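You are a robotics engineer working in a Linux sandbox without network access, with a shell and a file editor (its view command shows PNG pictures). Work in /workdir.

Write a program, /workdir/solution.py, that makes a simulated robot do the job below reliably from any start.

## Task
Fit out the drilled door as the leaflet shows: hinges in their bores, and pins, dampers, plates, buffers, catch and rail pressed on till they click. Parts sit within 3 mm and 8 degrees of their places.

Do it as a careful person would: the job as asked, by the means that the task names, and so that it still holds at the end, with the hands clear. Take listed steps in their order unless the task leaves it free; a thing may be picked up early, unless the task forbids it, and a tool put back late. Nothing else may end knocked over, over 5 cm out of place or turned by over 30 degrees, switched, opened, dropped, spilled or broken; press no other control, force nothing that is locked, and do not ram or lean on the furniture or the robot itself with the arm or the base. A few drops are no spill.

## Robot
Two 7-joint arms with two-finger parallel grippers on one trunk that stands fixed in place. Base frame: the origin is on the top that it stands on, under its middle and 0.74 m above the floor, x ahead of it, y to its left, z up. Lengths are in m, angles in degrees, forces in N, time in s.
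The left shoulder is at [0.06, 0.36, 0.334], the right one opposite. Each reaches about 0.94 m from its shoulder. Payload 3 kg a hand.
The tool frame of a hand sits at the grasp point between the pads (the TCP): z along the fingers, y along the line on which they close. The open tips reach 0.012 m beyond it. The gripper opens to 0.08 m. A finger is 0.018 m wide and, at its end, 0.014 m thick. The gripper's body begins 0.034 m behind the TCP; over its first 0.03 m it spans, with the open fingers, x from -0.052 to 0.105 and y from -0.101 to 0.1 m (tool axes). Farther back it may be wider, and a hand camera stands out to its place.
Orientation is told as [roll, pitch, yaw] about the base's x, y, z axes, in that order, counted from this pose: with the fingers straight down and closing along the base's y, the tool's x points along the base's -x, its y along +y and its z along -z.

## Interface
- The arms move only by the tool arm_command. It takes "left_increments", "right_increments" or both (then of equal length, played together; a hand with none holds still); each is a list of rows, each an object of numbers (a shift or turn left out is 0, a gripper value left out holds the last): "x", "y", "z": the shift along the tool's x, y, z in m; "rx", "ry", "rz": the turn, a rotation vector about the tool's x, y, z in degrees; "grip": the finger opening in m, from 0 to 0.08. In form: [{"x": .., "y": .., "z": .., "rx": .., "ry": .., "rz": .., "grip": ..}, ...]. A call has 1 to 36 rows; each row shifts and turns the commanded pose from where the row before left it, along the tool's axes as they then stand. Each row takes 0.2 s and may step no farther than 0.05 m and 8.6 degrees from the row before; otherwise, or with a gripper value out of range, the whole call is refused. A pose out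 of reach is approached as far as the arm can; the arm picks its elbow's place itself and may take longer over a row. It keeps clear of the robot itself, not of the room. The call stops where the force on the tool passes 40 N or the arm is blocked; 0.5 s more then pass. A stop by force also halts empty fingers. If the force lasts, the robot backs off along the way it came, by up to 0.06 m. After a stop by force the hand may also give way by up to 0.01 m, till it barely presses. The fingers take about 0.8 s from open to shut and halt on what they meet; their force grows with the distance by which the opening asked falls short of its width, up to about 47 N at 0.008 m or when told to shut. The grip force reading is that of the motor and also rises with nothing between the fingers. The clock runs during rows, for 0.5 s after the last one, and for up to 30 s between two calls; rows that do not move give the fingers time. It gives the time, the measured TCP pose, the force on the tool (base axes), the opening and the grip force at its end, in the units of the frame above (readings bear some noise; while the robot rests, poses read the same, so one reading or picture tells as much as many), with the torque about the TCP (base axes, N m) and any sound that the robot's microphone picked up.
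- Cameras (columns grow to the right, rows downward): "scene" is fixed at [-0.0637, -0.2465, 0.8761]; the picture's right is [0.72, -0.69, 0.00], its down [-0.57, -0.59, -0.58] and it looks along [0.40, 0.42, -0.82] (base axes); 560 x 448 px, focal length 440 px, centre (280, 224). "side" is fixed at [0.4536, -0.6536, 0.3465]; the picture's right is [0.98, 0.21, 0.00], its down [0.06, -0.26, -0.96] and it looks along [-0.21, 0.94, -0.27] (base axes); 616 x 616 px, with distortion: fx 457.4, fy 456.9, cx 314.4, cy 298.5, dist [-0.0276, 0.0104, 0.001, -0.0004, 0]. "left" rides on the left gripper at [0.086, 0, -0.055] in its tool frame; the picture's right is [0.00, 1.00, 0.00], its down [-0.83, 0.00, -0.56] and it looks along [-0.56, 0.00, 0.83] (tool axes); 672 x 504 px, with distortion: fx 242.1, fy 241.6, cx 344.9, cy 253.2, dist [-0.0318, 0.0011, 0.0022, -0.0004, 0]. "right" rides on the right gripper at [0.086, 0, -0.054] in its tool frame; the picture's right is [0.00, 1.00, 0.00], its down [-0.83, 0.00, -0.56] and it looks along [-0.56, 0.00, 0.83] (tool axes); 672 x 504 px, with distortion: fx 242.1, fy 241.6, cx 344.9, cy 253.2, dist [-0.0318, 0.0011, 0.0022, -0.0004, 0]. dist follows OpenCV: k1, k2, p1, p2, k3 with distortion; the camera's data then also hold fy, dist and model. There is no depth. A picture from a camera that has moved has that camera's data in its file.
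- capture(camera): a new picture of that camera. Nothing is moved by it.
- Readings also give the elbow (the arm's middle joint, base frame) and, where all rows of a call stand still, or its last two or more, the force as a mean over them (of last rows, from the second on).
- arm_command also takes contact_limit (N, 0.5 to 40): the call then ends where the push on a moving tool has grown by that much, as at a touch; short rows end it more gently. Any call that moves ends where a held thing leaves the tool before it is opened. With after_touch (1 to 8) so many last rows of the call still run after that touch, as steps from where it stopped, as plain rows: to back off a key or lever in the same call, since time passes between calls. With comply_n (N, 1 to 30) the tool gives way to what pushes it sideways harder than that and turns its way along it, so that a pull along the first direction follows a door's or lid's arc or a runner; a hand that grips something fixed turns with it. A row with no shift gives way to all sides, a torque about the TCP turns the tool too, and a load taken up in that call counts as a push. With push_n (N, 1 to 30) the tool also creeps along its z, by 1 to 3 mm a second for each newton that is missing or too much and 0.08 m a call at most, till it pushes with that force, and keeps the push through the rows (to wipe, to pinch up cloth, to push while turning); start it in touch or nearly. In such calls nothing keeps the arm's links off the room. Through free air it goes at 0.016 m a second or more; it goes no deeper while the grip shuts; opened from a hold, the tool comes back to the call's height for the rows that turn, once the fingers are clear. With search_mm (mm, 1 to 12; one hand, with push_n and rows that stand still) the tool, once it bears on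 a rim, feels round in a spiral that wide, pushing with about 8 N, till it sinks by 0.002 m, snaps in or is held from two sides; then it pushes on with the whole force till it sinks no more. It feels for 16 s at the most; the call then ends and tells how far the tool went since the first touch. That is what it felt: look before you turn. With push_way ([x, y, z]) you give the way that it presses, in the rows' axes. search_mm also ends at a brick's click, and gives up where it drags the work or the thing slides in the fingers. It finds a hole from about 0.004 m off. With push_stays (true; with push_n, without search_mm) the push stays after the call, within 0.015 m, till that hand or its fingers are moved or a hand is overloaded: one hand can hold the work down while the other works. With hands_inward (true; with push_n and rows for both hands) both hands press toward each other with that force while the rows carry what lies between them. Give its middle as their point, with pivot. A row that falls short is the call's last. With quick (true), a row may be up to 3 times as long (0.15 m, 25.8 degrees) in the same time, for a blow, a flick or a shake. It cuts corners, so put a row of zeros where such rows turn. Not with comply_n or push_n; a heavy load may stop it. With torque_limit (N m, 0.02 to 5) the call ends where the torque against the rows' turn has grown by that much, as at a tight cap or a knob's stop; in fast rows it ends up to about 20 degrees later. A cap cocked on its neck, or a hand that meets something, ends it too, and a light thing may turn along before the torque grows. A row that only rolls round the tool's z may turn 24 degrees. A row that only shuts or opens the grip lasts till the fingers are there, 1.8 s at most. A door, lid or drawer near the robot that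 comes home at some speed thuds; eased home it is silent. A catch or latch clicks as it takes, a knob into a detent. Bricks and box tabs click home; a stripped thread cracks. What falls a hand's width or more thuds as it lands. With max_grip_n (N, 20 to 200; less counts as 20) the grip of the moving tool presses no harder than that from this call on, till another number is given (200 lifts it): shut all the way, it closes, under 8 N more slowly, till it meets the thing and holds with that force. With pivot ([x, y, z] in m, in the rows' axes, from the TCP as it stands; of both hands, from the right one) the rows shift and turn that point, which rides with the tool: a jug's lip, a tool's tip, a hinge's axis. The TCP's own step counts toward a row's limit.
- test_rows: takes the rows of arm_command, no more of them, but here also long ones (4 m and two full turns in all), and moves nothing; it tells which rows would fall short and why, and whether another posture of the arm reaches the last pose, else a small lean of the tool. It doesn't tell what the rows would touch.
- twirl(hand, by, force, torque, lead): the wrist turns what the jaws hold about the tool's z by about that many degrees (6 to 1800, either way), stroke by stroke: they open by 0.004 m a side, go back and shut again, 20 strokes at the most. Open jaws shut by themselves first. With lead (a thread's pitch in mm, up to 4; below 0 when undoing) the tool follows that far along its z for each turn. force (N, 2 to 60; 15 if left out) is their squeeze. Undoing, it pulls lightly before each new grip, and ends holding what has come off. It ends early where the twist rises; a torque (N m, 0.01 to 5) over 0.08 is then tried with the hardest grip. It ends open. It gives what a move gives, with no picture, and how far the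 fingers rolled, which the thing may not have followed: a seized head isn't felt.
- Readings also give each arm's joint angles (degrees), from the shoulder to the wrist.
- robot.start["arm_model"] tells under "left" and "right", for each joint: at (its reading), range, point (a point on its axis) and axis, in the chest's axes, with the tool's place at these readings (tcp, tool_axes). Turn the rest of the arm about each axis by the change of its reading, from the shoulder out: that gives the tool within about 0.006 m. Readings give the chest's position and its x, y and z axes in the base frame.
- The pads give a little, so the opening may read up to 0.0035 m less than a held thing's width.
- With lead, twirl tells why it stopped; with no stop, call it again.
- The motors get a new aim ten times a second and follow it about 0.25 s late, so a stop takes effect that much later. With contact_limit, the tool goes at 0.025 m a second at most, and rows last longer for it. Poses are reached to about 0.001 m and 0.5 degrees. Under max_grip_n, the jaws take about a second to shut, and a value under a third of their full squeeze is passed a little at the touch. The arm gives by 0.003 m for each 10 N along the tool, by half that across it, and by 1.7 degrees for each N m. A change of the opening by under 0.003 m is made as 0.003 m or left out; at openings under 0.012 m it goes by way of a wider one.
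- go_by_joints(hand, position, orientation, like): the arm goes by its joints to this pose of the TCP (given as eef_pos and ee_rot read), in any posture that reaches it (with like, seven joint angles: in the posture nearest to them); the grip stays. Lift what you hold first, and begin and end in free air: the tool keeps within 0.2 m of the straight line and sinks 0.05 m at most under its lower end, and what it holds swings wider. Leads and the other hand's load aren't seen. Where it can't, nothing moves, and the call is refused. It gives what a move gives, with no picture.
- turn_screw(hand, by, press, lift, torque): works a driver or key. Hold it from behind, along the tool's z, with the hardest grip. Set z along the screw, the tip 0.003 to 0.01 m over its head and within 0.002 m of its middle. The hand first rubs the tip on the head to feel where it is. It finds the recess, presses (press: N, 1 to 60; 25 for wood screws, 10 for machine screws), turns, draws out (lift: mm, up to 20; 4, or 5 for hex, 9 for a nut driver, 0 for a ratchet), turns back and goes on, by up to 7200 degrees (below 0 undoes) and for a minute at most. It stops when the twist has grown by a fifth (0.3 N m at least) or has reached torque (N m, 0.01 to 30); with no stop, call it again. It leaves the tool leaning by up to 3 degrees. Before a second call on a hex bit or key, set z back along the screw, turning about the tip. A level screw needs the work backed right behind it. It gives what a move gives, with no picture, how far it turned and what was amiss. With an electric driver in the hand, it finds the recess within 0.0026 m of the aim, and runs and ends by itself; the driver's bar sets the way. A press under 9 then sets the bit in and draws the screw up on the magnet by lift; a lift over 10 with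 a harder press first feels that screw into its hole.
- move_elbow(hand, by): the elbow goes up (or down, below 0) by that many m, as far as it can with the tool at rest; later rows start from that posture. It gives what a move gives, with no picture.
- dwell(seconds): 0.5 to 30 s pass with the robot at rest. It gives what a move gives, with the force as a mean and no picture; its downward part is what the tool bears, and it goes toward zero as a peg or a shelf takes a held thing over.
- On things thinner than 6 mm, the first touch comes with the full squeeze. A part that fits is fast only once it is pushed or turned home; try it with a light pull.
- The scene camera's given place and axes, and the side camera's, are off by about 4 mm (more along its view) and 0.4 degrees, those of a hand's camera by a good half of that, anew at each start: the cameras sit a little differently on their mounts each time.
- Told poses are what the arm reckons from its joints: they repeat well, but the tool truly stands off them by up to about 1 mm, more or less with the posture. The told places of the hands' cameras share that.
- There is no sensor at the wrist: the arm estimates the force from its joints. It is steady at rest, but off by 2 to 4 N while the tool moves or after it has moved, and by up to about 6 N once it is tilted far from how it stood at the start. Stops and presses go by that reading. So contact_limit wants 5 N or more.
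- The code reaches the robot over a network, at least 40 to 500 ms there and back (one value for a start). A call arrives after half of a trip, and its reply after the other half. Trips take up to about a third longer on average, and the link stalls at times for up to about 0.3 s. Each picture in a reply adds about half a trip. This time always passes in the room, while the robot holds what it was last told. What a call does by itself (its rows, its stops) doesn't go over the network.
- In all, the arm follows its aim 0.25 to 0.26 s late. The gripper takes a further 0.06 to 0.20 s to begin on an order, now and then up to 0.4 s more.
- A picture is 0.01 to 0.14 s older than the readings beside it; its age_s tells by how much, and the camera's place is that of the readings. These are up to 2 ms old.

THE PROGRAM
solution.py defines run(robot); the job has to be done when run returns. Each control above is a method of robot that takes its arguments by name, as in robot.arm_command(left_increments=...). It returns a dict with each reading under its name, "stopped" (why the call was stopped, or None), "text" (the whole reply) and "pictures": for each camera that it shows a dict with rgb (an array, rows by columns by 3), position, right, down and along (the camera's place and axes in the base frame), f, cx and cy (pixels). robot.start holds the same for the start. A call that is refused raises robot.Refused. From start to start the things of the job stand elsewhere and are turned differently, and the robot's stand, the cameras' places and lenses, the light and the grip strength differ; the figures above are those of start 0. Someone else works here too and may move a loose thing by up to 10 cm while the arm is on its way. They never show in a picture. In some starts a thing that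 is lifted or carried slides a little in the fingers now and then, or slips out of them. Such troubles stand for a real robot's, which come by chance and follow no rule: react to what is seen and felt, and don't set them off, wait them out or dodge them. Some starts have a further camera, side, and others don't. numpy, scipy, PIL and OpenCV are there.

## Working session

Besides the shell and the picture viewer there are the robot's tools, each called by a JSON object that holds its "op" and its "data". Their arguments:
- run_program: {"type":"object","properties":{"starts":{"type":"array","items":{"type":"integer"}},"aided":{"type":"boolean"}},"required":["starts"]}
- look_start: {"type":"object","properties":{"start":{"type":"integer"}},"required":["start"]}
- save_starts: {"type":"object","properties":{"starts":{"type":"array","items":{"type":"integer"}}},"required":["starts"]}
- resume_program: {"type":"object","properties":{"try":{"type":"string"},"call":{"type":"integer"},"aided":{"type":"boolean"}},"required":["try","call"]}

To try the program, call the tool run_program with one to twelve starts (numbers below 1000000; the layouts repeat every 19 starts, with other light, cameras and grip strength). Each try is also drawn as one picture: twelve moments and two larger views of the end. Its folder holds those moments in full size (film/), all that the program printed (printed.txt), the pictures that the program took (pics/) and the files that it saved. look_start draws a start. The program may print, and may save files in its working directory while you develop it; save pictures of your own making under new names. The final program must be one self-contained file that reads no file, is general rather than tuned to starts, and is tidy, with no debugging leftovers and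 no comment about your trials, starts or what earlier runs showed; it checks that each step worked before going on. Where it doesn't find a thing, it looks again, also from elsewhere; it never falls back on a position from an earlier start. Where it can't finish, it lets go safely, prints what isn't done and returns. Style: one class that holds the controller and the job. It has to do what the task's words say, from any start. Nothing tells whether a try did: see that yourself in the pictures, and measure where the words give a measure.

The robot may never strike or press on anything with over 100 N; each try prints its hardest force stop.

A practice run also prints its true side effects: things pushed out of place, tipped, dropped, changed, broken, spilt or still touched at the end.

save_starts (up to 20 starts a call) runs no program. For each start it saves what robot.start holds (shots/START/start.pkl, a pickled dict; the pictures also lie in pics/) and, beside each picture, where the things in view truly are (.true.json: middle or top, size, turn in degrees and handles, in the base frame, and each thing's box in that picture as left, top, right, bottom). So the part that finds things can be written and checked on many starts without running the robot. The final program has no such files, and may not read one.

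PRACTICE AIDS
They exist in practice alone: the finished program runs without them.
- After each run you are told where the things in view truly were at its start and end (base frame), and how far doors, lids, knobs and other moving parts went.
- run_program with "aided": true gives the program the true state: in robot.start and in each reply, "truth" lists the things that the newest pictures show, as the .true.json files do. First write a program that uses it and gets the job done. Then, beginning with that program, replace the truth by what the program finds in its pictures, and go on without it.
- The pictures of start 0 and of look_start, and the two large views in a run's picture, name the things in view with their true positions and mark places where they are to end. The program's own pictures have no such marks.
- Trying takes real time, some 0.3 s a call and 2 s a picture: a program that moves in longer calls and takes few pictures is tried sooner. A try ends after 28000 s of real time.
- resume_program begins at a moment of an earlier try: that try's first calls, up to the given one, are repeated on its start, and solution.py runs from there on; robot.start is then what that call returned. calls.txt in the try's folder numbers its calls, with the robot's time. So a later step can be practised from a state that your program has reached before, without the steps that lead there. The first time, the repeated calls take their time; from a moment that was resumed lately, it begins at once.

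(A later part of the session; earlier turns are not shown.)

```bash
cd /workdir; wc -l dev/src/*.py dev/*.py; cat dev/src/a_geo.py
```

```text
  207 dev/src/a_geo.py
  142 dev/src/b_things.py
  299 dev/src/c_vis.py
  355 dev/src/d_ctl.py
   43 dev/base.py
   56 dev/cal0.py
   10 dev/col2.py
   47 dev/collect.py
   19 dev/crop.py
   10 dev/d2.py
   34 dev/devkit.py
   31 dev/dims.py
   27 dev/dv.py
   39 dev/ex.py
   19 dev/fake.py
   18 dev/gv.py
   22 dev/kin.py
   14 dev/lay.py
   13 dev/leafrect.py
   16 dev/lf.py
    9 dev/mont.py
   12 dev/rt.py
   12 dev/s1.py
   18 dev/s2.py
   24 dev/st.py
   19 dev/t1.py
    9 dev/t2.py
   11 dev/t3.py
   12 dev/t4.py
   91 dev/vis0.py
   52 dev/vt.py
   20 dev/vt2.py
 1710 total
"""Fits out a drilled cabinet door with two arms, guided by the hand cameras.

Lengths are in mm, angles in degrees, forces in N; poses are 4 x 4 matrices in the base frame.
A solid is a box or cylinder: its pose, with the half sizes and a "round" flag in the last row.
"""
import heapq
from itertools import product
from types import SimpleNamespace as Record

import cv2
import numpy as np
from scipy.spatial.transform import Rotation

X, Y, Z = np.eye(3)


class Setback(Exception):
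    """A step did not go as planned and has to be tried afresh."""


# ---------------------------------------------------------------- geometry

def shift(vector):
    vector = np.asarray(vector, float)
    pose = np.tile(np.eye(4), vector.shape[:-1] + (1, 1))
    pose[..., :3, 3] = vector
    return pose


def turn(axis, angle=1.0):
    vector = np.multiply.outer(angle, axis)
    pose = shift(0 * vector)
    pose[..., :3, :3] = Rotation.from_rotvec(vector.reshape(-1, 3), degrees=True).as_matrix().reshape(
        vector.shape + (3,))
    return pose


def turn_vector(pose):
    return Rotation.from_matrix(pose[..., :3, :3]).as_rotvec(degrees=True)


def put(pose, points):
    return np.asarray(points) @ np.swapaxes(pose[..., :3, :3], -1, -2) + (
        pose[:3, 3] if pose.ndim == 2 else pose[..., None, :3, 3])


def unit(vectors):
    vectors = np.asarray(vectors) + 1e-9
    return vectors / np.linalg.norm(vectors, axis=-1, keepdims=True)


def combine(*stacks):
    """All products of one pose from each stack."""
    poses = np.eye(4)[None]
    for stack in stacks:
        poses = (poses[:, None] @ np.reshape(stack, (-1, 4, 4))).reshape(-1, 4, 4)
    return poses


inv, norm = np.linalg.inv, np.linalg.norm
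DOWN = turn(Y, 180)


def box(x0, x1, y0, y1, z0, z1, pose=np.eye(4), is_round=False):
    solid = pose @ shift([(x0 + x1) / 2, (y0 + y1) / 2, (z0 + z1) / 2])
    solid[3] = abs(x1 - x0) / 2, abs(y1 - y0) / 2, abs(z1 - z0) / 2, is_round
    return solid


def cylinder(radius, z0, z1, pose=np.eye(4)):
    return box(-radius, radius, -radius, radius, z0, z1, pose, True)


def place(pose, solids):
    frames = np.array(solids)
    frames[..., 3, :] = 0, 0, 0, 1
    placed = pose[..., None, :, :] @ frames
    placed[..., 3, :] = np.asarray(solids)[..., 3, :]
    return placed


def grown(solids, margin):
    solids = np.array(solids)
    solids[..., 3, :3] += margin
    return solids


def clearance(bodies, obstacles, far=20.0):
    """The gap between each body (a stack of solids) and the obstacles, by separating axes."""
    a, b = bodies.reshape(-1, 4, 4), np.reshape(obstacles, (-1, 4, 4))
    gaps = np.full(len(a), far)
    if len(a):
        size_a, size_b = ((abs(s[:, :3, :3]) * s[:, 3:, :3]).sum(2) for s in (a, b))
        low, high = (a[:, :3, 3] - size_a).min(0) - far, (a[:, :3, 3] + size_a).max(0) + far
        near = ((b[:, :3, 3] + size_b > low) & (b[:, :3, 3] - size_b < high)).all(1)
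        b, size_b = b[near], size_b[near]
        i, j = np.nonzero(np.logical_and.reduce(
            [abs(a[:, k, 3:] - b[:, k, 3]) - size_a[:, k:k + 1] - size_b[:, k] < far for k in range(3)]))
        for start in range(0, len(i), 20000):
            chunk = slice(start, start + 20000)
            np.minimum.at(gaps, i[chunk], separation(a[i[chunk]], b[j[chunk]]))
    return gaps.reshape(bodies.shape[:-2]).min(-1)


def separation(a, b):
    apart = (a[:, :3, 3] - b[:, :3, 3])[:, None]
    u, v = a[:, :3, :3].transpose(0, 2, 1), b[:, :3, :3].transpose(0, 2, 1)
    radial = [apart - w[:, 2:] * (apart * w[:, 2:]).sum(2, keepdims=True) for w in (u, v)]
    axes = unit(np.concatenate([u, v, np.cross(u[:, :, None], v[:, None]).reshape(-1, 9, 3), *radial], 1))
    gap = abs((axes * apart).sum(2))
    for s in (a, b):
        x, y, z = np.moveaxis(abs(axes @ s[:, :3, :3]) * s[:, 3:, :3], 2, 0)
        gap -= z + np.where(s[:, 3, 3:] > 0, np.hypot(x, y), x + y)
    return gap.max(1)


def blocked(points, eye, solids):
    """Which points have one of the solids between them and the eye."""
    solids = np.reshape(solids, (-1, 4, 4))
    half = solids[:, 3:, :3] - 0.1
    start = (points - solids[:, None, :3, 3]) @ solids[:, :3, :3]
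    ray = (eye - points) @ solids[:, :3, :3] + 1e-9
    first, last = (-half * np.sign(ray) - start) / ray, (half * np.sign(ray) - start) / ray
    r = solids[:, 3, 3] > 0
    a, b = (ray[r, :, :2] ** 2).sum(2), (start[r, :, :2] * ray[r, :, :2]).sum(2)
    root = np.sqrt(np.maximum(b * b - a * ((start[r, :, :2] ** 2).sum(2) - half[r, :, 0] ** 2), 0))
    first[r, :, :2], last[r, :, :2] = ((-b - root) / a)[..., None], ((-b + root) / a)[..., None]
    return (np.minimum(last.min(2), 1) > np.maximum(first.max(2), 0) + 1e-5).any(0)


# ---------------------------------------------------------------- the robot

UPPER_ARM, FOREARM, HAND = np.array([[82.5, 0, 316], [-82.5, 0, 384], [-88, 0, 207]])
ACROSS = turn(X, 90)
PALM = np.array([
    box(-21, 21, -104, 104, -60, -32), box(-34, 34, -106, 106, -140, -56), box(-55, -20, -23, 23, -83, -36),
    box(-18, 18, -17, 17, -19, 17, shift([88, 0, -65]) @ turn(Y, -34)), box(30, 85, -10, 10, -100, -68),
    cylinder(52, -295, -100)])
SPREAD = 7
FINGERS = np.array([box(-width, width, 0, side * thickness, z0, z1) for side in (1, -1)
                    for width, thickness, z0, z1 in ((9, 14.5, -2, 12), (10, 21, -14, -2), (11, 27, -34, -14))])


def fingers(opening):
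    solids = np.tile(FINGERS, np.shape(opening) + (1, 1, 1))
    solids[..., 1, 3] += np.multiply.outer(opening, np.sign(FINGERS[:, 1, 3])) / 2
    return solids


def hand_solids(opening):
    return np.concatenate([fingers(opening), PALM])


def arm_frames(arm, joints):
    """The frames of the upper arm, the forearm, the wrist and the tool."""
    q = np.moveaxis(joints * arm.signs, -1, 0)
    upper = shift(arm.shoulder) @ turn(Z, q[0]) @ turn(Y, q[1]) @ turn(Z, q[2])
    fore = upper @ shift(UPPER_ARM) @ turn(Y, q[3])
    wrist = fore @ shift(FOREARM) @ turn(Z, q[4]) @ turn(Y, q[5])
    return upper, fore, wrist, wrist @ shift(HAND) @ turn(Z, q[6])


def arm_solids(arm, joints):
    """The solids of the upper arm, those of the forearm, and the tool's pose."""
    upper, fore, wrist, tool = arm_frames(arm, joints)
    upper = place(upper, [cylinder(65, 0, 290), cylinder(65, -115, 115, shift(UPPER_ARM) @ ACROSS)])
    lower = [place(fore, [cylinder(65, 60, 384, shift([-82.5, 0, 0]))]), place(wrist, [cylinder(58, -130, 130, ACROSS)])]
    return upper, np.concatenate(lower, -3), tool


def postures(arm, poses):
    """For each tool pose, the joint angles of many postures that reach it and the strain of each."""
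    q7 = np.arange(arm.limits[6, 0] + 4, arm.limits[6, 1], 6.0) * arm.signs[6]
    wrist = poses[:, None] @ turn(Z, -q7)
    reach = ((poses[:, None, None, :3, 3] - arm.shoulder) @ wrist[..., :3, :3])[..., 0, :] - HAND
    a, b = norm(UPPER_ARM), norm(FOREARM)
    lean_a, lean_b = np.arctan2(UPPER_ARM[0], UPPER_ARM[2]), np.arctan2(FOREARM[0], FOREARM[2])
    with np.errstate(invalid="ignore"):
        q4 = lean_a - lean_b + np.arccos(((reach ** 2).sum(-1) - a * a - b * b) / (2 * a * b))
        x, z = a * np.sin(lean_a - q4) + FOREARM[0], a * np.cos(lean_a - q4) + FOREARM[2]
        q5 = np.arcsin(-reach[..., 1] / x)
    i, j = np.nonzero(np.isfinite(q5))
    q5 = np.stack([q5[i, j], np.pi - q5[i, j]], 1)
    q6 = np.arctan2(x[i, j, None] * np.cos(q5), z[i, j, None]) - np.arctan2(reach[i, j, :1], reach[i, j, 2:])
    q4, q5, q6 = np.degrees(np.broadcast_arrays(q4[i, j, None], q5, q6))
    upper = wrist[i, j, None] @ turn(Y, -q6) @ turn(Z, -q5) @ turn(Y, -q4)
    q1, q2, q3 = np.degrees([np.arctan2(upper[..., 1, 2], upper[..., 0, 2]), np.arccos(np.clip(upper[..., 2, 2], -1, 1)),
                             np.arctan2(upper[..., 2, 1], -upper[..., 2, 0])])
    found = np.stack([q1, q2, q3, q4, q5, q6, 0 * q1 + q7[j, None]], -1)
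    found = np.concatenate([found, found * [1, -1, 1, 1, 1, 1, 1] + [180, 0, 180, 0, 0, 0, 0]], 1) * arm.signs
    middle, span = arm.limits.mean(1), np.diff(arm.limits)[:, 0] / 2
    found = (found - middle + 180) % 360 - 180 + middle
    room = span - abs(found - middle)
    elbow_drop = np.tile(1 - upper[..., 2, :3] @ UPPER_ARM / a, 2)
    load = (3 * np.exp(-np.maximum(room, 0) / [12, 8, 12, 6, 12, 10, 12]).sum(-1) + 1.5 * elbow_drop
            + 3 * np.exp((30 - found[..., 3]) / 8) + (found[..., 4] / 110) ** 2)
    joints, strain = np.zeros((len(poses), len(q7), 4, 7)), np.full((len(poses), len(q7), 4), np.inf)
    joints[i, j], strain[i, j] = found, np.where(room.min(-1) > 3, load, np.inf)
    return joints.reshape(len(poses), -1, 7), strain.reshape(len(poses), -1)


def best_postures(arm, poses, near, pull=0.003):
    """The easiest posture for each pose, drawn towards the joint angles near, and its cost."""
    joints, cost = postures(arm, poses)
    cost = cost + pull * norm(joints - np.reshape(near, (-1, 1, 7)), axis=2)
    best = np.arange(len(poses)), cost.argmin(1)
    return joints[best], cost[best]
```

```bash
cd /workdir; cat dev/src/b_things.py
```

```text
from a_geo import *


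# ---------------------------------------------------------------- the things

def at(x=0.0, y=0.0, z=0.0):
    return shift([x, y, z])


def line(a, b, step):
    """Edge samples: rows of point, direction and length."""
    a, b = np.array([a, b], float)
    count = max(1, round(norm(b - a) / step))
    points = a + np.outer((np.arange(count) + 0.5) / count, b - a)
    return np.c_[points, np.tile(np.r_[unit(b - a), norm(b - a) / count], (count, 1))]


def ring(radius, pose, step=1.5):
    count = max(12, round(2 * np.pi * radius / step))
    spokes = pose @ turn(Z, np.arange(count) * 360 / count) @ shift(radius * X)
    return np.c_[spokes[:, :3, 3], spokes[:, :3, 1], np.full(count, 2 * np.pi * radius / count)]


def rectangle(x, y, pose, step=1.5):
    corners = put(pose, [[x, y, 0], [-x, y, 0], [-x, -y, 0], [x, -y, 0]])
    return np.vstack([line(corners[i - 1], corners[i], step) for i in range(4)])


def shape(name, solids, marks=(), step=1.5, unseen=(), spots=(), rests=(), shaft=0, pinches=(), turns=1, travel=0):
    """A rigid thing's model.

    Marks are edges beside those of the solids; unseen solids have no edges. Spots are (point, the way
    it faces, tint). Rests are the directions that can point down when it lies loose. It looks the same
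    in so many turns about its z, and goes home by travel from where it first meets its seat.
    """
    edges = list(marks)
    for solid in solids:
        pose, (x, y, z, is_round) = np.r_[solid[:3], [[0, 0, 0, 1]]], solid[3]
        for end in (pose @ at(z=z), pose @ at(z=-z)):
            edges.append(ring(x, end, step) if is_round else rectangle(x, y, end, step))
        if not is_round:
            edges += [line(*put(pose, [[a, b, -z], [a, b, z]]), step) for a in (x, -x) for b in (y, -y)]
    edges = np.vstack(edges)
    middle = (edges[:, :3].min(0) + edges[:, :3].max(0)) / 2
    every_solid = np.array([*solids, *unseen])
    return Record(name=name, solids=every_solid, turned=[s for s in solids if s[3, 3]], edges=edges, step=step,
                  middle=middle, radius=norm(edges[:, :3] - middle, axis=1).max(), spots=spots, rests=rests,
                  shaft=shaft, travel=travel or shaft, symmetry=turn(Z, np.arange(turns) * 360 / turns),
                  grasps=np.concatenate([grasps(every_solid, *pinch) for pinch in pinches]) if pinches else None)


GRASP = np.dtype([("pose", float, (4, 4)), ("width", float), ("use", int), ("cost", float)])
MOVING, PASSING, FITTING = range(3)
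ON_X, ON_Z = turn(Z, 90), turn(X, 90)


def grasps(solids, pinch, width, use, cost=0.0):
    """The ways to close the fingers on a point along the y of the pinch, and what they are good for."""
    on_pad = np.array([[x, 0, z] for x in (0, 5.5, -5.5) for z in (7.5, 3)])
    found = np.zeros(48 * len(on_pad), GRASP)
    found["pose"] = combine(pinch, turn(Z, [0, 180]), turn(Y, np.arange(0, 360, 15)), shift(-on_pad))
    found["width"], found["use"] = width, use
    found["cost"] = cost + np.tile(0.08 * abs(on_pad[:, 0]) + 0.08 * on_pad[:, 2], 48)
    way_in = place(at(z=-12), hand_solids(width + SPREAD))
    return found[clearance(place(found["pose"], np.concatenate([hand_solids(width + 4), way_in])), solids, 2.0) > 1.4]


DARK, ORANGE, BLUE = range(3)


def peg(name, shaft_radius, shaft, head_radius, length, tint, marks=()):
    slant = np.radians([22.5, 45, 67.5, 90])
    ends = np.array([[head_radius, length], [head_radius, shaft], [shaft_radius, 1.5]])
    reach = np.c_[np.cos(slant), np.sin(slant)]
    high, low = (reach @ ends.T).max(1), (reach * [-1, 1] @ ends.T).min(1) - 1.5
    askew = [(at(z=0.6 * length) @ turn(X, np.degrees(angle)) @ at(y=(a + b) / 2 - 0.6 * length * np.sin(angle)),
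              a - b, MOVING, 1 + np.sin(2 * angle)) for angle, a, b in zip(slant, high, low)]
    return shape(name, [cylinder(shaft_radius, 2.5, shaft), cylinder(head_radius, shaft, length)], marks, step=1.0,
                 unseen=[cylinder(shaft_radius / 2, 0, 2.5)], rests=(-Z, Z, X), shaft=shaft, turns=24,
                 spots=[([0, 0, z], 0 * Z, tint) for z in (4, shaft, shaft + 3)],
                 pinches=[(at(z=length - 3.5), 2 * head_radius, FITTING), (at(z=shaft - 5), 2 * shaft_radius, PASSING),
                          (at(z=shaft - 6.3), 2 * shaft_radius, PASSING, 0.4),
                          (at(z=length - 7), 2 * head_radius, MOVING), *askew])


TABLE = box(-300, 900, -1000, 1000, -100, 0)
POLE = cylinder(60, 0, 900, at(-10))
BOARD = shape("board", [box(-135, 135, -254, -226, 0, 16), box(-85, 85, -329, -301, 0, 16),
                        box(-140, -112, -329, -301, 0, 16)],
              [ring(3.8 if x < 50 else 2.7, at(x, -240, 16)) for x in range(-115, 116, 46)]
              + [ring(4.8, at(-126, -315, 16)), rectangle(153, 378, at(), 4), rectangle(155, 380, at(z=-9), 4)],
              step=4, unseen=[box(-155, 155, -380, 380, -9, 0)])
DOOR = shape("door", [box(-110, 110, -180, 180, -18, 0)],
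             [ring(radius, at(x, y * side)) for x, y, radius in (
                 (87.5, 105, 17.3), (81.5, 129, 3.8), (81.5, 81, 3.8), (-25, 64, 3.7), (-90, 155, 2.5))
              for side in (1, -1)] + [ring(4.8, at(-88))], step=4)
SHEET = turn(Y, -60)
LEAFLET = shape("leaflet", [box(8, 305, -210, 210, -1, 0, SHEET)],
                [rectangle(43.5, y, SHEET @ at(x, side * y), 4) for x, y, side in (
                    (58.5, 100.5, 1), (58.5, 100.5, -1), (232.5, 100.5, 1), (232.5, 100.5, -1), (145.5, 50.2, 1),
                    (145.5, 50.2, -1))] + [rectangle(34, 56, SHEET @ at(53, -101), 2)],
                step=8, unseen=[box(0, 305, -210, 210, -150, -1, SHEET)])

HINGE = shape(
    "hinge", [cylinder(17, 0, 12), box(-15, 2, -33, 33, 12, 13.5), box(-4, 16, -10, 10, 13.5, 22),
              box(3, 15, -8, 8, 22, 70)],
    [ring(4, at(-6, y, 13.5)) for y in (24, -24)] + [ring(2.75, at(3, 0, z) @ turn(Y, 90)) for z in (33, 57)],
    rests=(-Z, [1, 0, 0.035], [-1, 0, 0.3], [0.7, 0.7, 0.1], [0.7, -0.7, 0.1], [-0.5, 0.75, 0.4], [-0.5, -0.75, 0.4]),
    pinches=[(at(9, 0, 60), 16, FITTING), (at(9, 0, 60) @ ON_X, 12, FITTING, 0.5), (at(9, 0, 34), 16, PASSING),
             (at(9, 0, 34) @ ON_X, 12, PASSING), (at(0, 0, 6), 34, PASSING, 1)], travel=12)
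DAMPER = shape(
    "damper", [box(-8.75, 8.75, -10.75, 10.75, 0, 22), box(-21.75, -8.75, -8.5, 8.5, 0, 21)],
    [rectangle(6.15, 8.15, at(z=z)) for z in (0, 22)] + [ring(4.75, at(-15.5, 0, 21))],
    spots=[([-15.5, 0, 21], Z, BLUE)] * 4 + [([0, 0, 22], Z, DARK), ([0, 0, 0], -Z, DARK)],
    rests=(-Z, Z, X, -X, Y, -Y), travel=48,
    pinches=[(at(0, 0, 16), 21.5, FITTING), (at(-6.5, 0, 17) @ ON_X, 30.5, FITTING, 1), (at(0, 0, 4.5), 21.5, PASSING),
             (at(-15, 0, 10.5), 17, PASSING), (at(-6.5, 0, 4.5) @ ON_X, 30.5, PASSING), (at(-5, 0, 11) @ ON_Z, 22, PASSING)])
PLATE = shape(
    "plate", [box(-8.75, 8.75, -10.75, 10.75, 0, 24), box(8.75, 11.75, -26, 26, 6, 22)],
    [rectangle(6.15, 8.15, at(z=z)) for z in (0, 24)] + [ring(3, at(8.75, y, 14) @ turn(Y, 90)) for y in (18.5, -18.5)],
    spots=[([0, 0, 24], Z, DARK), ([0, 0, 0], -Z, DARK)] * 2,
    rests=(-Z, Z, X, -X, [-0.66, 0.75, 0], [-0.66, -0.75, 0]), travel=26,
    pinches=[(at(-2.5, 0, 18.5), 21.5, FITTING), (at(1.5, 0, 17) @ ON_X, 20.5, FITTING), (at(-2.5, 0, 4.5), 21.5, PASSING),
             (at(-2.5, 0, 12) @ ON_Z, 24, PASSING)] + [(at(10.25, y, 14) @ ON_X, 3, PASSING, 1) for y in (20, -20)])
PIN = peg("pin", 3.5, 12, 6, 22, DARK)
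BUFFER = peg("buffer", 2.5, 9, 7, 20, ORANGE)
CATCH = peg("catch", 4.5, 10, 9, 22, BLUE, [ring(5.8, at(z=22), 1)])
RAIL = shape(
    "rail", [cylinder(6, -82, 82, at(z=45) @ ACROSS)] + [
        cylinder(radius, z0, z1, at(y=y)) for y in (64, -64) for radius, z0, z1 in ((3.5, 0, 11), (5.2, 11, 40))],
    step=2.5, rests=(-Z, X, -X), shaft=11, turns=2,
    pinches=[(at(z=45) @ ON_X, 12, FITTING), (at(0, 64, 26) @ ON_X, 10.4, PASSING), (at(0, 64, 26), 10.4, PASSING)])
SMALL_PARTS = (HINGE, DAMPER, PLATE, PIN, BUFFER, CATCH)

CUPS = [at(87.5, y, -12) for y in (105, -105)]
STEPS = [
    [(HINGE, cup) for cup in CUPS],
    [(PIN, cup @ at(-6, y, 1.5)) for cup in CUPS for y in (24, -24)],
    [(DAMPER, cup @ at(9, 0, 22)) for cup in CUPS],
    [(PLATE, cup @ at(9, 0, 44)) for cup in CUPS],
    [(BUFFER, at(-90, 155, -9)), (BUFFER, at(-90, -155, -9)), (CATCH, at(-88, 0, -10))],
    [(RAIL, at(-25, 0, -11))]]
```

```bash
cd /workdir; cat dev/src/c_vis.py
```

```text
from b_things import *


# ---------------------------------------------------------------- seeing

def make_view(picture, correction, screens):
    axes = Rotation.from_matrix(np.transpose([picture[key] for key in ("right", "down", "along")])).as_rotvec(degrees=True)
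    told = shift(1000 * np.array(picture["position"])) @ turn(axes)
    rgb = picture["rgb"].astype(np.float32)
    smooth = cv2.GaussianBlur(np.log(rgb + 25), (0, 0), 0.9)
    du, dv = (cv2.Sobel(smooth, -1, *order, scale=1 / 8) for order in ((1, 0), (0, 1)))
    tensor = np.dstack([(du * du - dv * dv).mean(2), (2 * du * dv).mean(2)])
    white = np.median(rgb[-50:], axis=(0, 1))
    red, green, blue = np.moveaxis(cv2.GaussianBlur(rgb, (0, 0), 0.7) * (white.mean() / white) + 8, 2, 0)
    hue, tinge = np.log(red / blue), np.log(green * green / red / blue)
    tints = np.dstack([np.minimum((80 - green) / 20, (0.3 - tinge) / 0.15) - np.maximum(abs(hue) - 0.3, 0) * 5,
                       (hue - 0.55) / 0.35, np.minimum(-hue - 0.35, np.log(blue / green)) / 0.25]).clip(0, 1)
    return Record(told=told, pose=told @ correction, rgb=rgb, tensor=tensor, tints=tints, screens=screens,
                  noise=np.sqrt(np.median(norm(tensor, axis=2))), distortion=picture.get("dist", np.zeros(5)),
                  focus=np.array([picture["f"], picture.get("fy", picture["f"])]),
                  centre=np.array([picture["cx"], picture["cy"]]))


def project(view, points):
    local = (points - view.pose[:3, 3]) @ view.pose[:3, :3]
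    x, y = np.moveaxis(np.clip(local[..., :2] / np.maximum(local[..., 2:], 1e-3), -2, 2), -1, 0)
    k1, k2, p1, p2, k3 = view.distortion
    r = x * x + y * y
    gain = 1 + r * (k1 + r * (k2 + r * k3))
    return np.stack([x * gain + 2 * p1 * x * y + p2 * (r + 2 * x * x),
                     y * gain + 2 * p2 * x * y + p1 * (r + 2 * y * y)], -1) * view.focus + view.centre


def sample(image, pixels):
    return cv2.remap(image, pixels.astype(np.float32), None, cv2.INTER_LINEAR)


def in_sight(view, points, screens):
    pixels = project(view, points)
    inside = ((pixels > 6) & (pixels < np.array(view.rgb.shape[1::-1]) - 7)).all(-1)
    eye, screens = view.pose[:3, 3], np.concatenate([view.screens, np.reshape(screens, (-1, 4, 4))])
    if inside.any():
        middle = points[inside].mean(0)
        spread, way = norm(points[inside] - middle, axis=1).max(), eye - middle
        along = np.clip((screens[:, :3, 3] - middle) @ way / (way @ way), 0, 1)[:, None]
        near = norm(screens[:, :3, 3] - middle - along * way, axis=1) < spread + norm(screens[:, 3, :3], axis=1)
        inside[inside] = ~blocked(points[inside], eye, screens[near])
    return inside


def outline(form, poses, view, screens, every=1):
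    """The edge samples of a shape at several poses, and which of them the view shows."""
    eyes = put(inv(poses), view.pose[None, :3, 3])
    edges = [np.broadcast_to(form.edges, (len(poses),) + form.edges.shape)]
    for solid in form.turned:
        x, y, _ = np.moveaxis((eyes - solid[:3, 3]) @ solid[:3, :3], 2, 0)
        flank = line(*np.outer([-1, 1], solid[:3, 2] * solid[3, 2]) + solid[:3, 3], form.step)
        for side in (1, -1):
            angle = np.arctan2(y, x) + side * np.arccos(np.minimum(1, solid[3, 0] / np.hypot(x, y)))
            offset = solid[3, 0] * np.stack([np.cos(angle), np.sin(angle)], 2) @ solid[:3, :2].T
            edges.append(flank + np.pad(offset, ((0, 0), (0, 0), (0, 4))))
    edges = np.concatenate(edges, 1)[:, ::every]
    own = edges[..., :3].reshape(-1, 3)
    shown = ~blocked(own, np.repeat(eyes[:, 0], edges.shape[1], 0), form.solids).reshape(edges.shape[:2])
    points, ways = put(poses, edges[..., :3]), edges[..., 3:6] @ poses[:, :3, :3].transpose(0, 2, 1)
    shown[shown] = in_sight(view, points[shown], screens)
    pixels = project(view, points)
    normals = unit((project(view, points + ways / 2) - pixels)[..., ::-1] * [1, -1])
    lengths = every * edges[..., 6] * norm(np.cross(ways, unit(view.pose[:3, 3] - points)), axis=2)
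    return points, pixels, normals, lengths * shown


def nearest_edges(view, pixels, normals, sigma):
    """For each sample, the offset in pixels of the likeliest picture edge, and the trust in it."""
    steps = np.arange(-2.5 * sigma - 1, 2.5 * sigma + 1.01, 0.5)
    tensor = sample(view.tensor, pixels[:, None] + steps[:, None] * normals[:, None])
    energy = norm(tensor, axis=2) + 1e-12
    u, v = normals.T[..., None]
    aligned = np.maximum((tensor[..., 0] * (u * u - v * v) + tensor[..., 1] * 2 * u * v) / energy, 0)[:, 1:-1]
    before, peak, after = np.sqrt([energy[:, :-2], energy[:, 1:-1], energy[:, 2:]])
    offset = steps[1:-1] + np.clip((before - after) / np.minimum(before - 2 * peak + after, -1e-9) / 4, -0.5, 0.5)
    trust = ((peak >= before) & (peak > after)) * aligned ** 2 * np.exp(-(offset / sigma) ** 2 / 2) / (
        1 + (3 * view.noise / peak) ** 2)
    best = np.arange(len(pixels)), trust.argmax(1)
    return offset[best], trust[best]


def fit(form, pose, views, screens, slack=(20, 20, 20, 30, 30, 30), sigmas=(3, 2, 1.5, 1.2, 1, 0.8, 0.8),
        axes=np.eye(4), calibrate=False):
    """Moves a shape onto the edges in the views.

    Slack is how far it is expected to shift and turn along the axes. With calibrate, the mounting
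    of the camera is corrected too. Gives the pose, and the matched and the visible edge length.
    """
    stiffness = 1 / np.square(tuple(slack) + ((4, 4, 6, 0.6, 0.6, 0.6) if calibrate else (1e-4,) * 6))
    total, axes = np.zeros(12), axes[:3, :3]
    for sigma in sigmas:
        pivot = put(pose, form.middle)
        matrix, pull, matched, visible = np.diag(stiffness), -stiffness * total, 0, 0
        for view in views:
            edges = outline(form, pose[None], view, screens)
            points, pixels, normals, lengths = (part[edges[3] > 0] for part in edges)
            if len(points):
                offset, trust = nearest_edges(view, pixels, normals, sigma)
                slope = 10 * ((project(view, points + np.eye(3)[:, None] / 10) - pixels) * normals).sum(2).T
                rows = np.c_[slope @ axes, np.radians(np.cross(points - pivot, slope)) @ axes,
                             -slope @ view.pose[:3, :3],
                             -np.radians(np.cross(points - view.pose[:3, 3], slope)) @ view.pose[:3, :3]]
                matrix += rows.T @ (rows * trust[:, None])
                pull += rows.T @ (trust * offset)
                matched, visible = matched + trust @ lengths, visible + lengths.sum()
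        change = np.linalg.solve(matrix, pull)
        total += change
        pose = shift(pivot + axes @ change[:3]) @ turn(axes @ change[3:6]) @ shift(-pivot) @ pose
        for view in views if calibrate else ():
            view.pose = view.pose @ shift(change[6:9]) @ turn(change[9:])
    return pose, matched, visible


def colouring(form, poses, view, screens, nudges=np.zeros((1, 2))):
    """How well the tints in the view agree with the shape's spots, for each pose and each nudge in pixels."""
    score = np.zeros((len(poses), len(nudges)))
    for point, facing, tint in form.spots:
        points = put(poses, [point])[:, 0]
        faces = (poses[:, :3, :3] @ facing * unit(view.pose[:3, 3] - points)).sum(1) >= 0.25 * norm(facing)
        seen = sample(view.tints, project(view, points)[:, None] + nudges)[..., tint]
        score += (faces & in_sight(view, points, screens))[:, None] * 24 * (seen - 0.65)
    return score


def sharpness(view, point):
    """The view's pixels per mm at a point."""
    return view.focus[0] / norm(view.pose[:3, 3] - point)


def sweep(form, poses, shifts, views, screens, tolerance):
    """A coarse score for each of the poses, moved by each of the small shifts."""
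    middle, scores = put(poses, [form.middle]).mean((0, 1)), 0
    for view in views:
        _, pixels, normals, lengths = outline(form, poses, view, screens, every=1 + len(form.edges) // 130)
        nudges = project(view, middle + shifts) - project(view, middle)
        energy = norm(view.tensor, axis=2) + 1e-12
        strength = energy / (energy + (5 * view.noise) ** 2)
        angle = np.arctan2(view.tensor[..., 1], view.tensor[..., 0])
        size = 2 * int(tolerance * sharpness(view, middle) / 2 + 0.5) + 1
        maps = np.array([cv2.blur(cv2.dilate(strength * np.maximum(np.cos(angle - k * np.pi / 4), 0) ** 2,
                                             np.ones((size, size))), (size, size)) for k in range(8)], np.float32)
        way = np.round(np.arctan2(normals[..., 1], normals[..., 0]) * 8 / np.pi).astype(int) % 8
        i, j = np.nonzero(lengths)
        stride = [1, maps.shape[2]]
        index = way[i, j] * maps[0].size + np.round(pixels[i, j]).astype(int) @ stride
        score = colouring(form, poses, view, screens, nudges)
        for k, nudge in enumerate(np.round(nudges).astype(int) @ stride):
            score[:, k] += np.bincount(i, lengths[i, j] * (maps.take(index + nudge, mode="clip") - 0.45), len(poses))
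        scores = scores + score / len(views)
    return scores


def rating(form, pose, views, screens):
    """How strongly the views speak for a shape at a pose, in mm of edge."""
    total = 0
    for view in views:
        _, pixels, normals, lengths = (part[0] for part in outline(form, pose[None], view, screens))
        total += lengths @ (nearest_edges(view, pixels, normals, 1.3)[1] - 0.3)
        total += colouring(form, pose[None], view, screens).item()
    return total / len(views)


def floor(points, solids):
    """The height of the highest of the upright solids under each point."""
    local = (points - solids[:, None, :3, 3]) @ solids[:, :3, :3]
    under = (abs(local[..., :2]) <= solids[:, 3:, :2]).all(2)
    return (under * (solids[:, 2, 3:] + solids[:, 3, 2:3])).max(0)


def resting_poses(form, spot, supports):
    """Poses in which the shape could rest about a spot: flat, leaning over a step, or stuck in a hole."""
    around = spot + put(turn(Z, np.arange(0, 360, 45)), [[0.8 * form.radius, 0, 0]])[:, 0]
    heights = floor(around, supports)
    downhill = (heights.mean() - heights) @ (around - spot)
    leans = [(np.eye(4), height) for height in np.unique(np.round(np.r_[heights, floor(spot[None], supports)]))]
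    if np.ptp(heights) > 3 and not form.shaft:
        leans.append((turn(unit(np.cross(Z, downhill)), 22), heights.min()))
    groups = []
    for down, (lean, height) in product(form.rests, leans):
        upright = np.eye(4)
        upright[:3, :3] = Rotation.align_vectors([-Z], [down])[0].as_matrix()
        is_round = len(form.turned) == 2 and abs(down[2]) == 1
        poses = lean @ turn(Z, np.arange(0, 1 if is_round else 360, 10.0)) @ upright @ shift(-form.middle)
        lowest = put(poses, form.edges[:, :3])[..., 2].min(1) - 2.5 * (is_round and down[2] < 0)
        groups.append(shift(spot * [1, 1, 0] + np.outer(height - lowest, Z)) @ poses)
        if form.shaft and down[2] == -1 and height > 20:
            groups += [at(z=-depth) @ groups[-1] for depth in (form.shaft / 2, form.shaft)]
    return groups


def recognise(forms, spot, views, supports, screens, reach=12):
    """The likeliest (rating, shape, pose) readings of the thing near a spot, best first."""
    shifts = grid(reach, reach, 2).reshape(-1, 3)
    shifts = shifts[norm(shifts, axis=1) <= reach + 1]
    guesses = []
    for form in forms:
        groups = resting_poses(form, spot, supports)
        scores = sweep(form, np.concatenate(groups), shifts, views, screens, 1.5)
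        best = []
        for poses, score in zip(groups, np.split(scores, np.cumsum([len(poses) for poses in groups]))):
            for _ in range(min(2, len(poses))):
                i, j = np.unravel_index(score.argmax(), score.shape)
                best.append((score[i, j], form, shift(shifts[j]) @ poses[i]))
                score[np.arange(i - 3, i + 4) % len(score)] = -np.inf
        guesses += sorted(best, key=lambda guess: -guess[0])[:6]
    guesses.sort(key=lambda guess: -guess[0])
    readings = []
    for _, form, pose in guesses[:8]:
        pose = fit(form, pose, views, screens, (3, 3, 1.5, 4, 4, 8), (2.5, 2, 1.5, 1.2, 1))[0]
        readings.append((rating(form, pose, views, screens), form, pose))
    return sorted(readings, key=lambda reading: -reading[0])


def without(view, things, screens):
    """A copy of the view that lacks the edges of known things."""
    known = np.zeros(view.tensor.shape, np.float32)
    for thing in things:
        _, pixels, normals, lengths = (part[0] for part in outline(thing.shape, thing.pose[None], view, screens))
        half = 0.7 * thing.shape.step * sharpness(view, thing.pose[:3, 3]) + 1
        for pixel, (u, v) in zip(pixels[lengths > 0], normals[lengths > 0]):
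            ends = np.round([pixel + half * np.array([v, -u]), pixel - half * np.array([v, -u])]).astype(int)
            cv2.line(known, *ends.tolist(), (u * u - v * v, 2 * u * v), 7)
    alike = (known * view.tensor).sum(2, keepdims=True) > 0.5 * norm(view.tensor, axis=2, keepdims=True)
    return Record(**{**vars(view), "tensor": view.tensor * ~alike})


def grid(half_x, half_y, step):
    """A table of level points about the origin."""
    x, y = (step * np.arange(-(half // step), half // step + 1) for half in (half_x, half_y))
    return np.stack(np.meshgrid(x, y, [0.0], indexing="ij"), -1)[:, :, 0]


def locate(form, guess, reach, views, screens):
    """The pose of a large shape that stands within reach of a guess, and the share of its edges that match."""
    poses = combine(shift(grid(*reach, 24)), guess, turn(Z, np.arange(-12, 13, 3)))
    shifts = grid(8, 8, 8).reshape(-1, 3)
    scores = sweep(form, poses, shifts, views, screens, 9)
    fits = [fit(form, shift(shifts[scores[i].argmax()]) @ poses[i], views, screens, (20, 20, 0.001, 0.001, 0.001, 5),
                (5, 5, 4, 3, 2.5, 2, 1.5, 1.5)) for i in np.argsort(-scores.max(1))[:5]]
    pose, matched, visible = max(fits, key=lambda result: result[1])
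    return pose, matched / (visible + 100)


def prominence(points, views, screens):
    """How much each point of a table of points 3 mm apart stands out in all views, by each tint and by edges."""
    total, weights = 0, 0.05
    for view in views:
        energy, way = norm(view.tensor, axis=2), view.pose[:3, 3] - points
        cues = sample(np.dstack([view.tints, energy / (energy + 0.045 ** 2)]), project(view, points))
        weight = (in_sight(view, points.reshape(-1, 3), screens).reshape(way.shape[:2])
                  * (view.focus[0] * way[..., 2] / (way ** 2).sum(2)) ** 2)[..., None]
        total, weights = total + weight * np.sqrt(cv2.GaussianBlur(cues, (0, 0), 1.2)), weights + weight
    cues = (total / weights) ** 2
    return np.dstack([cv2.GaussianBlur(cues[..., :3], (0, 0), 0.8), cv2.GaussianBlur(cues[..., 3], (0, 0), 3.5)])


def clearest(views, point, screens, count):
    """Those of the views that show a point and what is round it best."""
    around = point + grid(8, 8, 8).reshape(-1, 3)
    worth = np.array([in_sight(view, around, screens).mean() * sharpness(view, point)
                      * unit(view.pose[:3, 3] - point)[2] for view in views])
    return [views[i] for i in np.argsort(-worth)[:count] if worth[i] > 0.4 * worth.max()]


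def settled(form, pose):
    """The pose, made to lie flat if it nearly does."""
    for down in form.rests:
        lean = np.cross(pose[:3, :3] @ unit(down), -Z)
        if pose[2, :3] @ unit(down) < -0.995:
            pivot = put(pose, form.middle)
            return shift(pivot) @ turn(np.degrees(lean)) @ shift(-pivot) @ pose
    return pose


def discover(points, ground, views, supports, screens):
    """The (rating, shape, pose) of the small parts that the views show on the given ground."""
    readings = []
    kinds = ([PIN], [BUFFER], [CATCH], [HINGE, DAMPER, PLATE])
    for forms, score, least in zip(kinds, np.moveaxis(prominence(points, views, screens), 2, 0), (0.3, 0.3, 0.15, 0.22)):
        score = score * ground
        peaks = (score == cv2.dilate(score, np.ones((7, 7)))) & (score > least)
        for spot, peak in zip(points[peaks], score[peaks]):
            best = clearest(views, spot, screens, 4)
            found = recognise(forms, spot, best, supports, screens, 0.3 * forms[0].radius + 4)[:1] if best else []
            LOG.append((spot, peak, found and (found[0][0], found[0][1].name)))
            readings += found
    parts = []
    for rated, form, pose in sorted(readings, key=lambda reading: -reading[0]):
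        if rated > 0.7 * form.radius and all(clearance(place(pose, form.solids), place(other[2], other[1].solids)) > -0.5
                                             for other in parts):
            parts.append((rated, form, settled(form, pose)))
    return parts
LOG=[]
```

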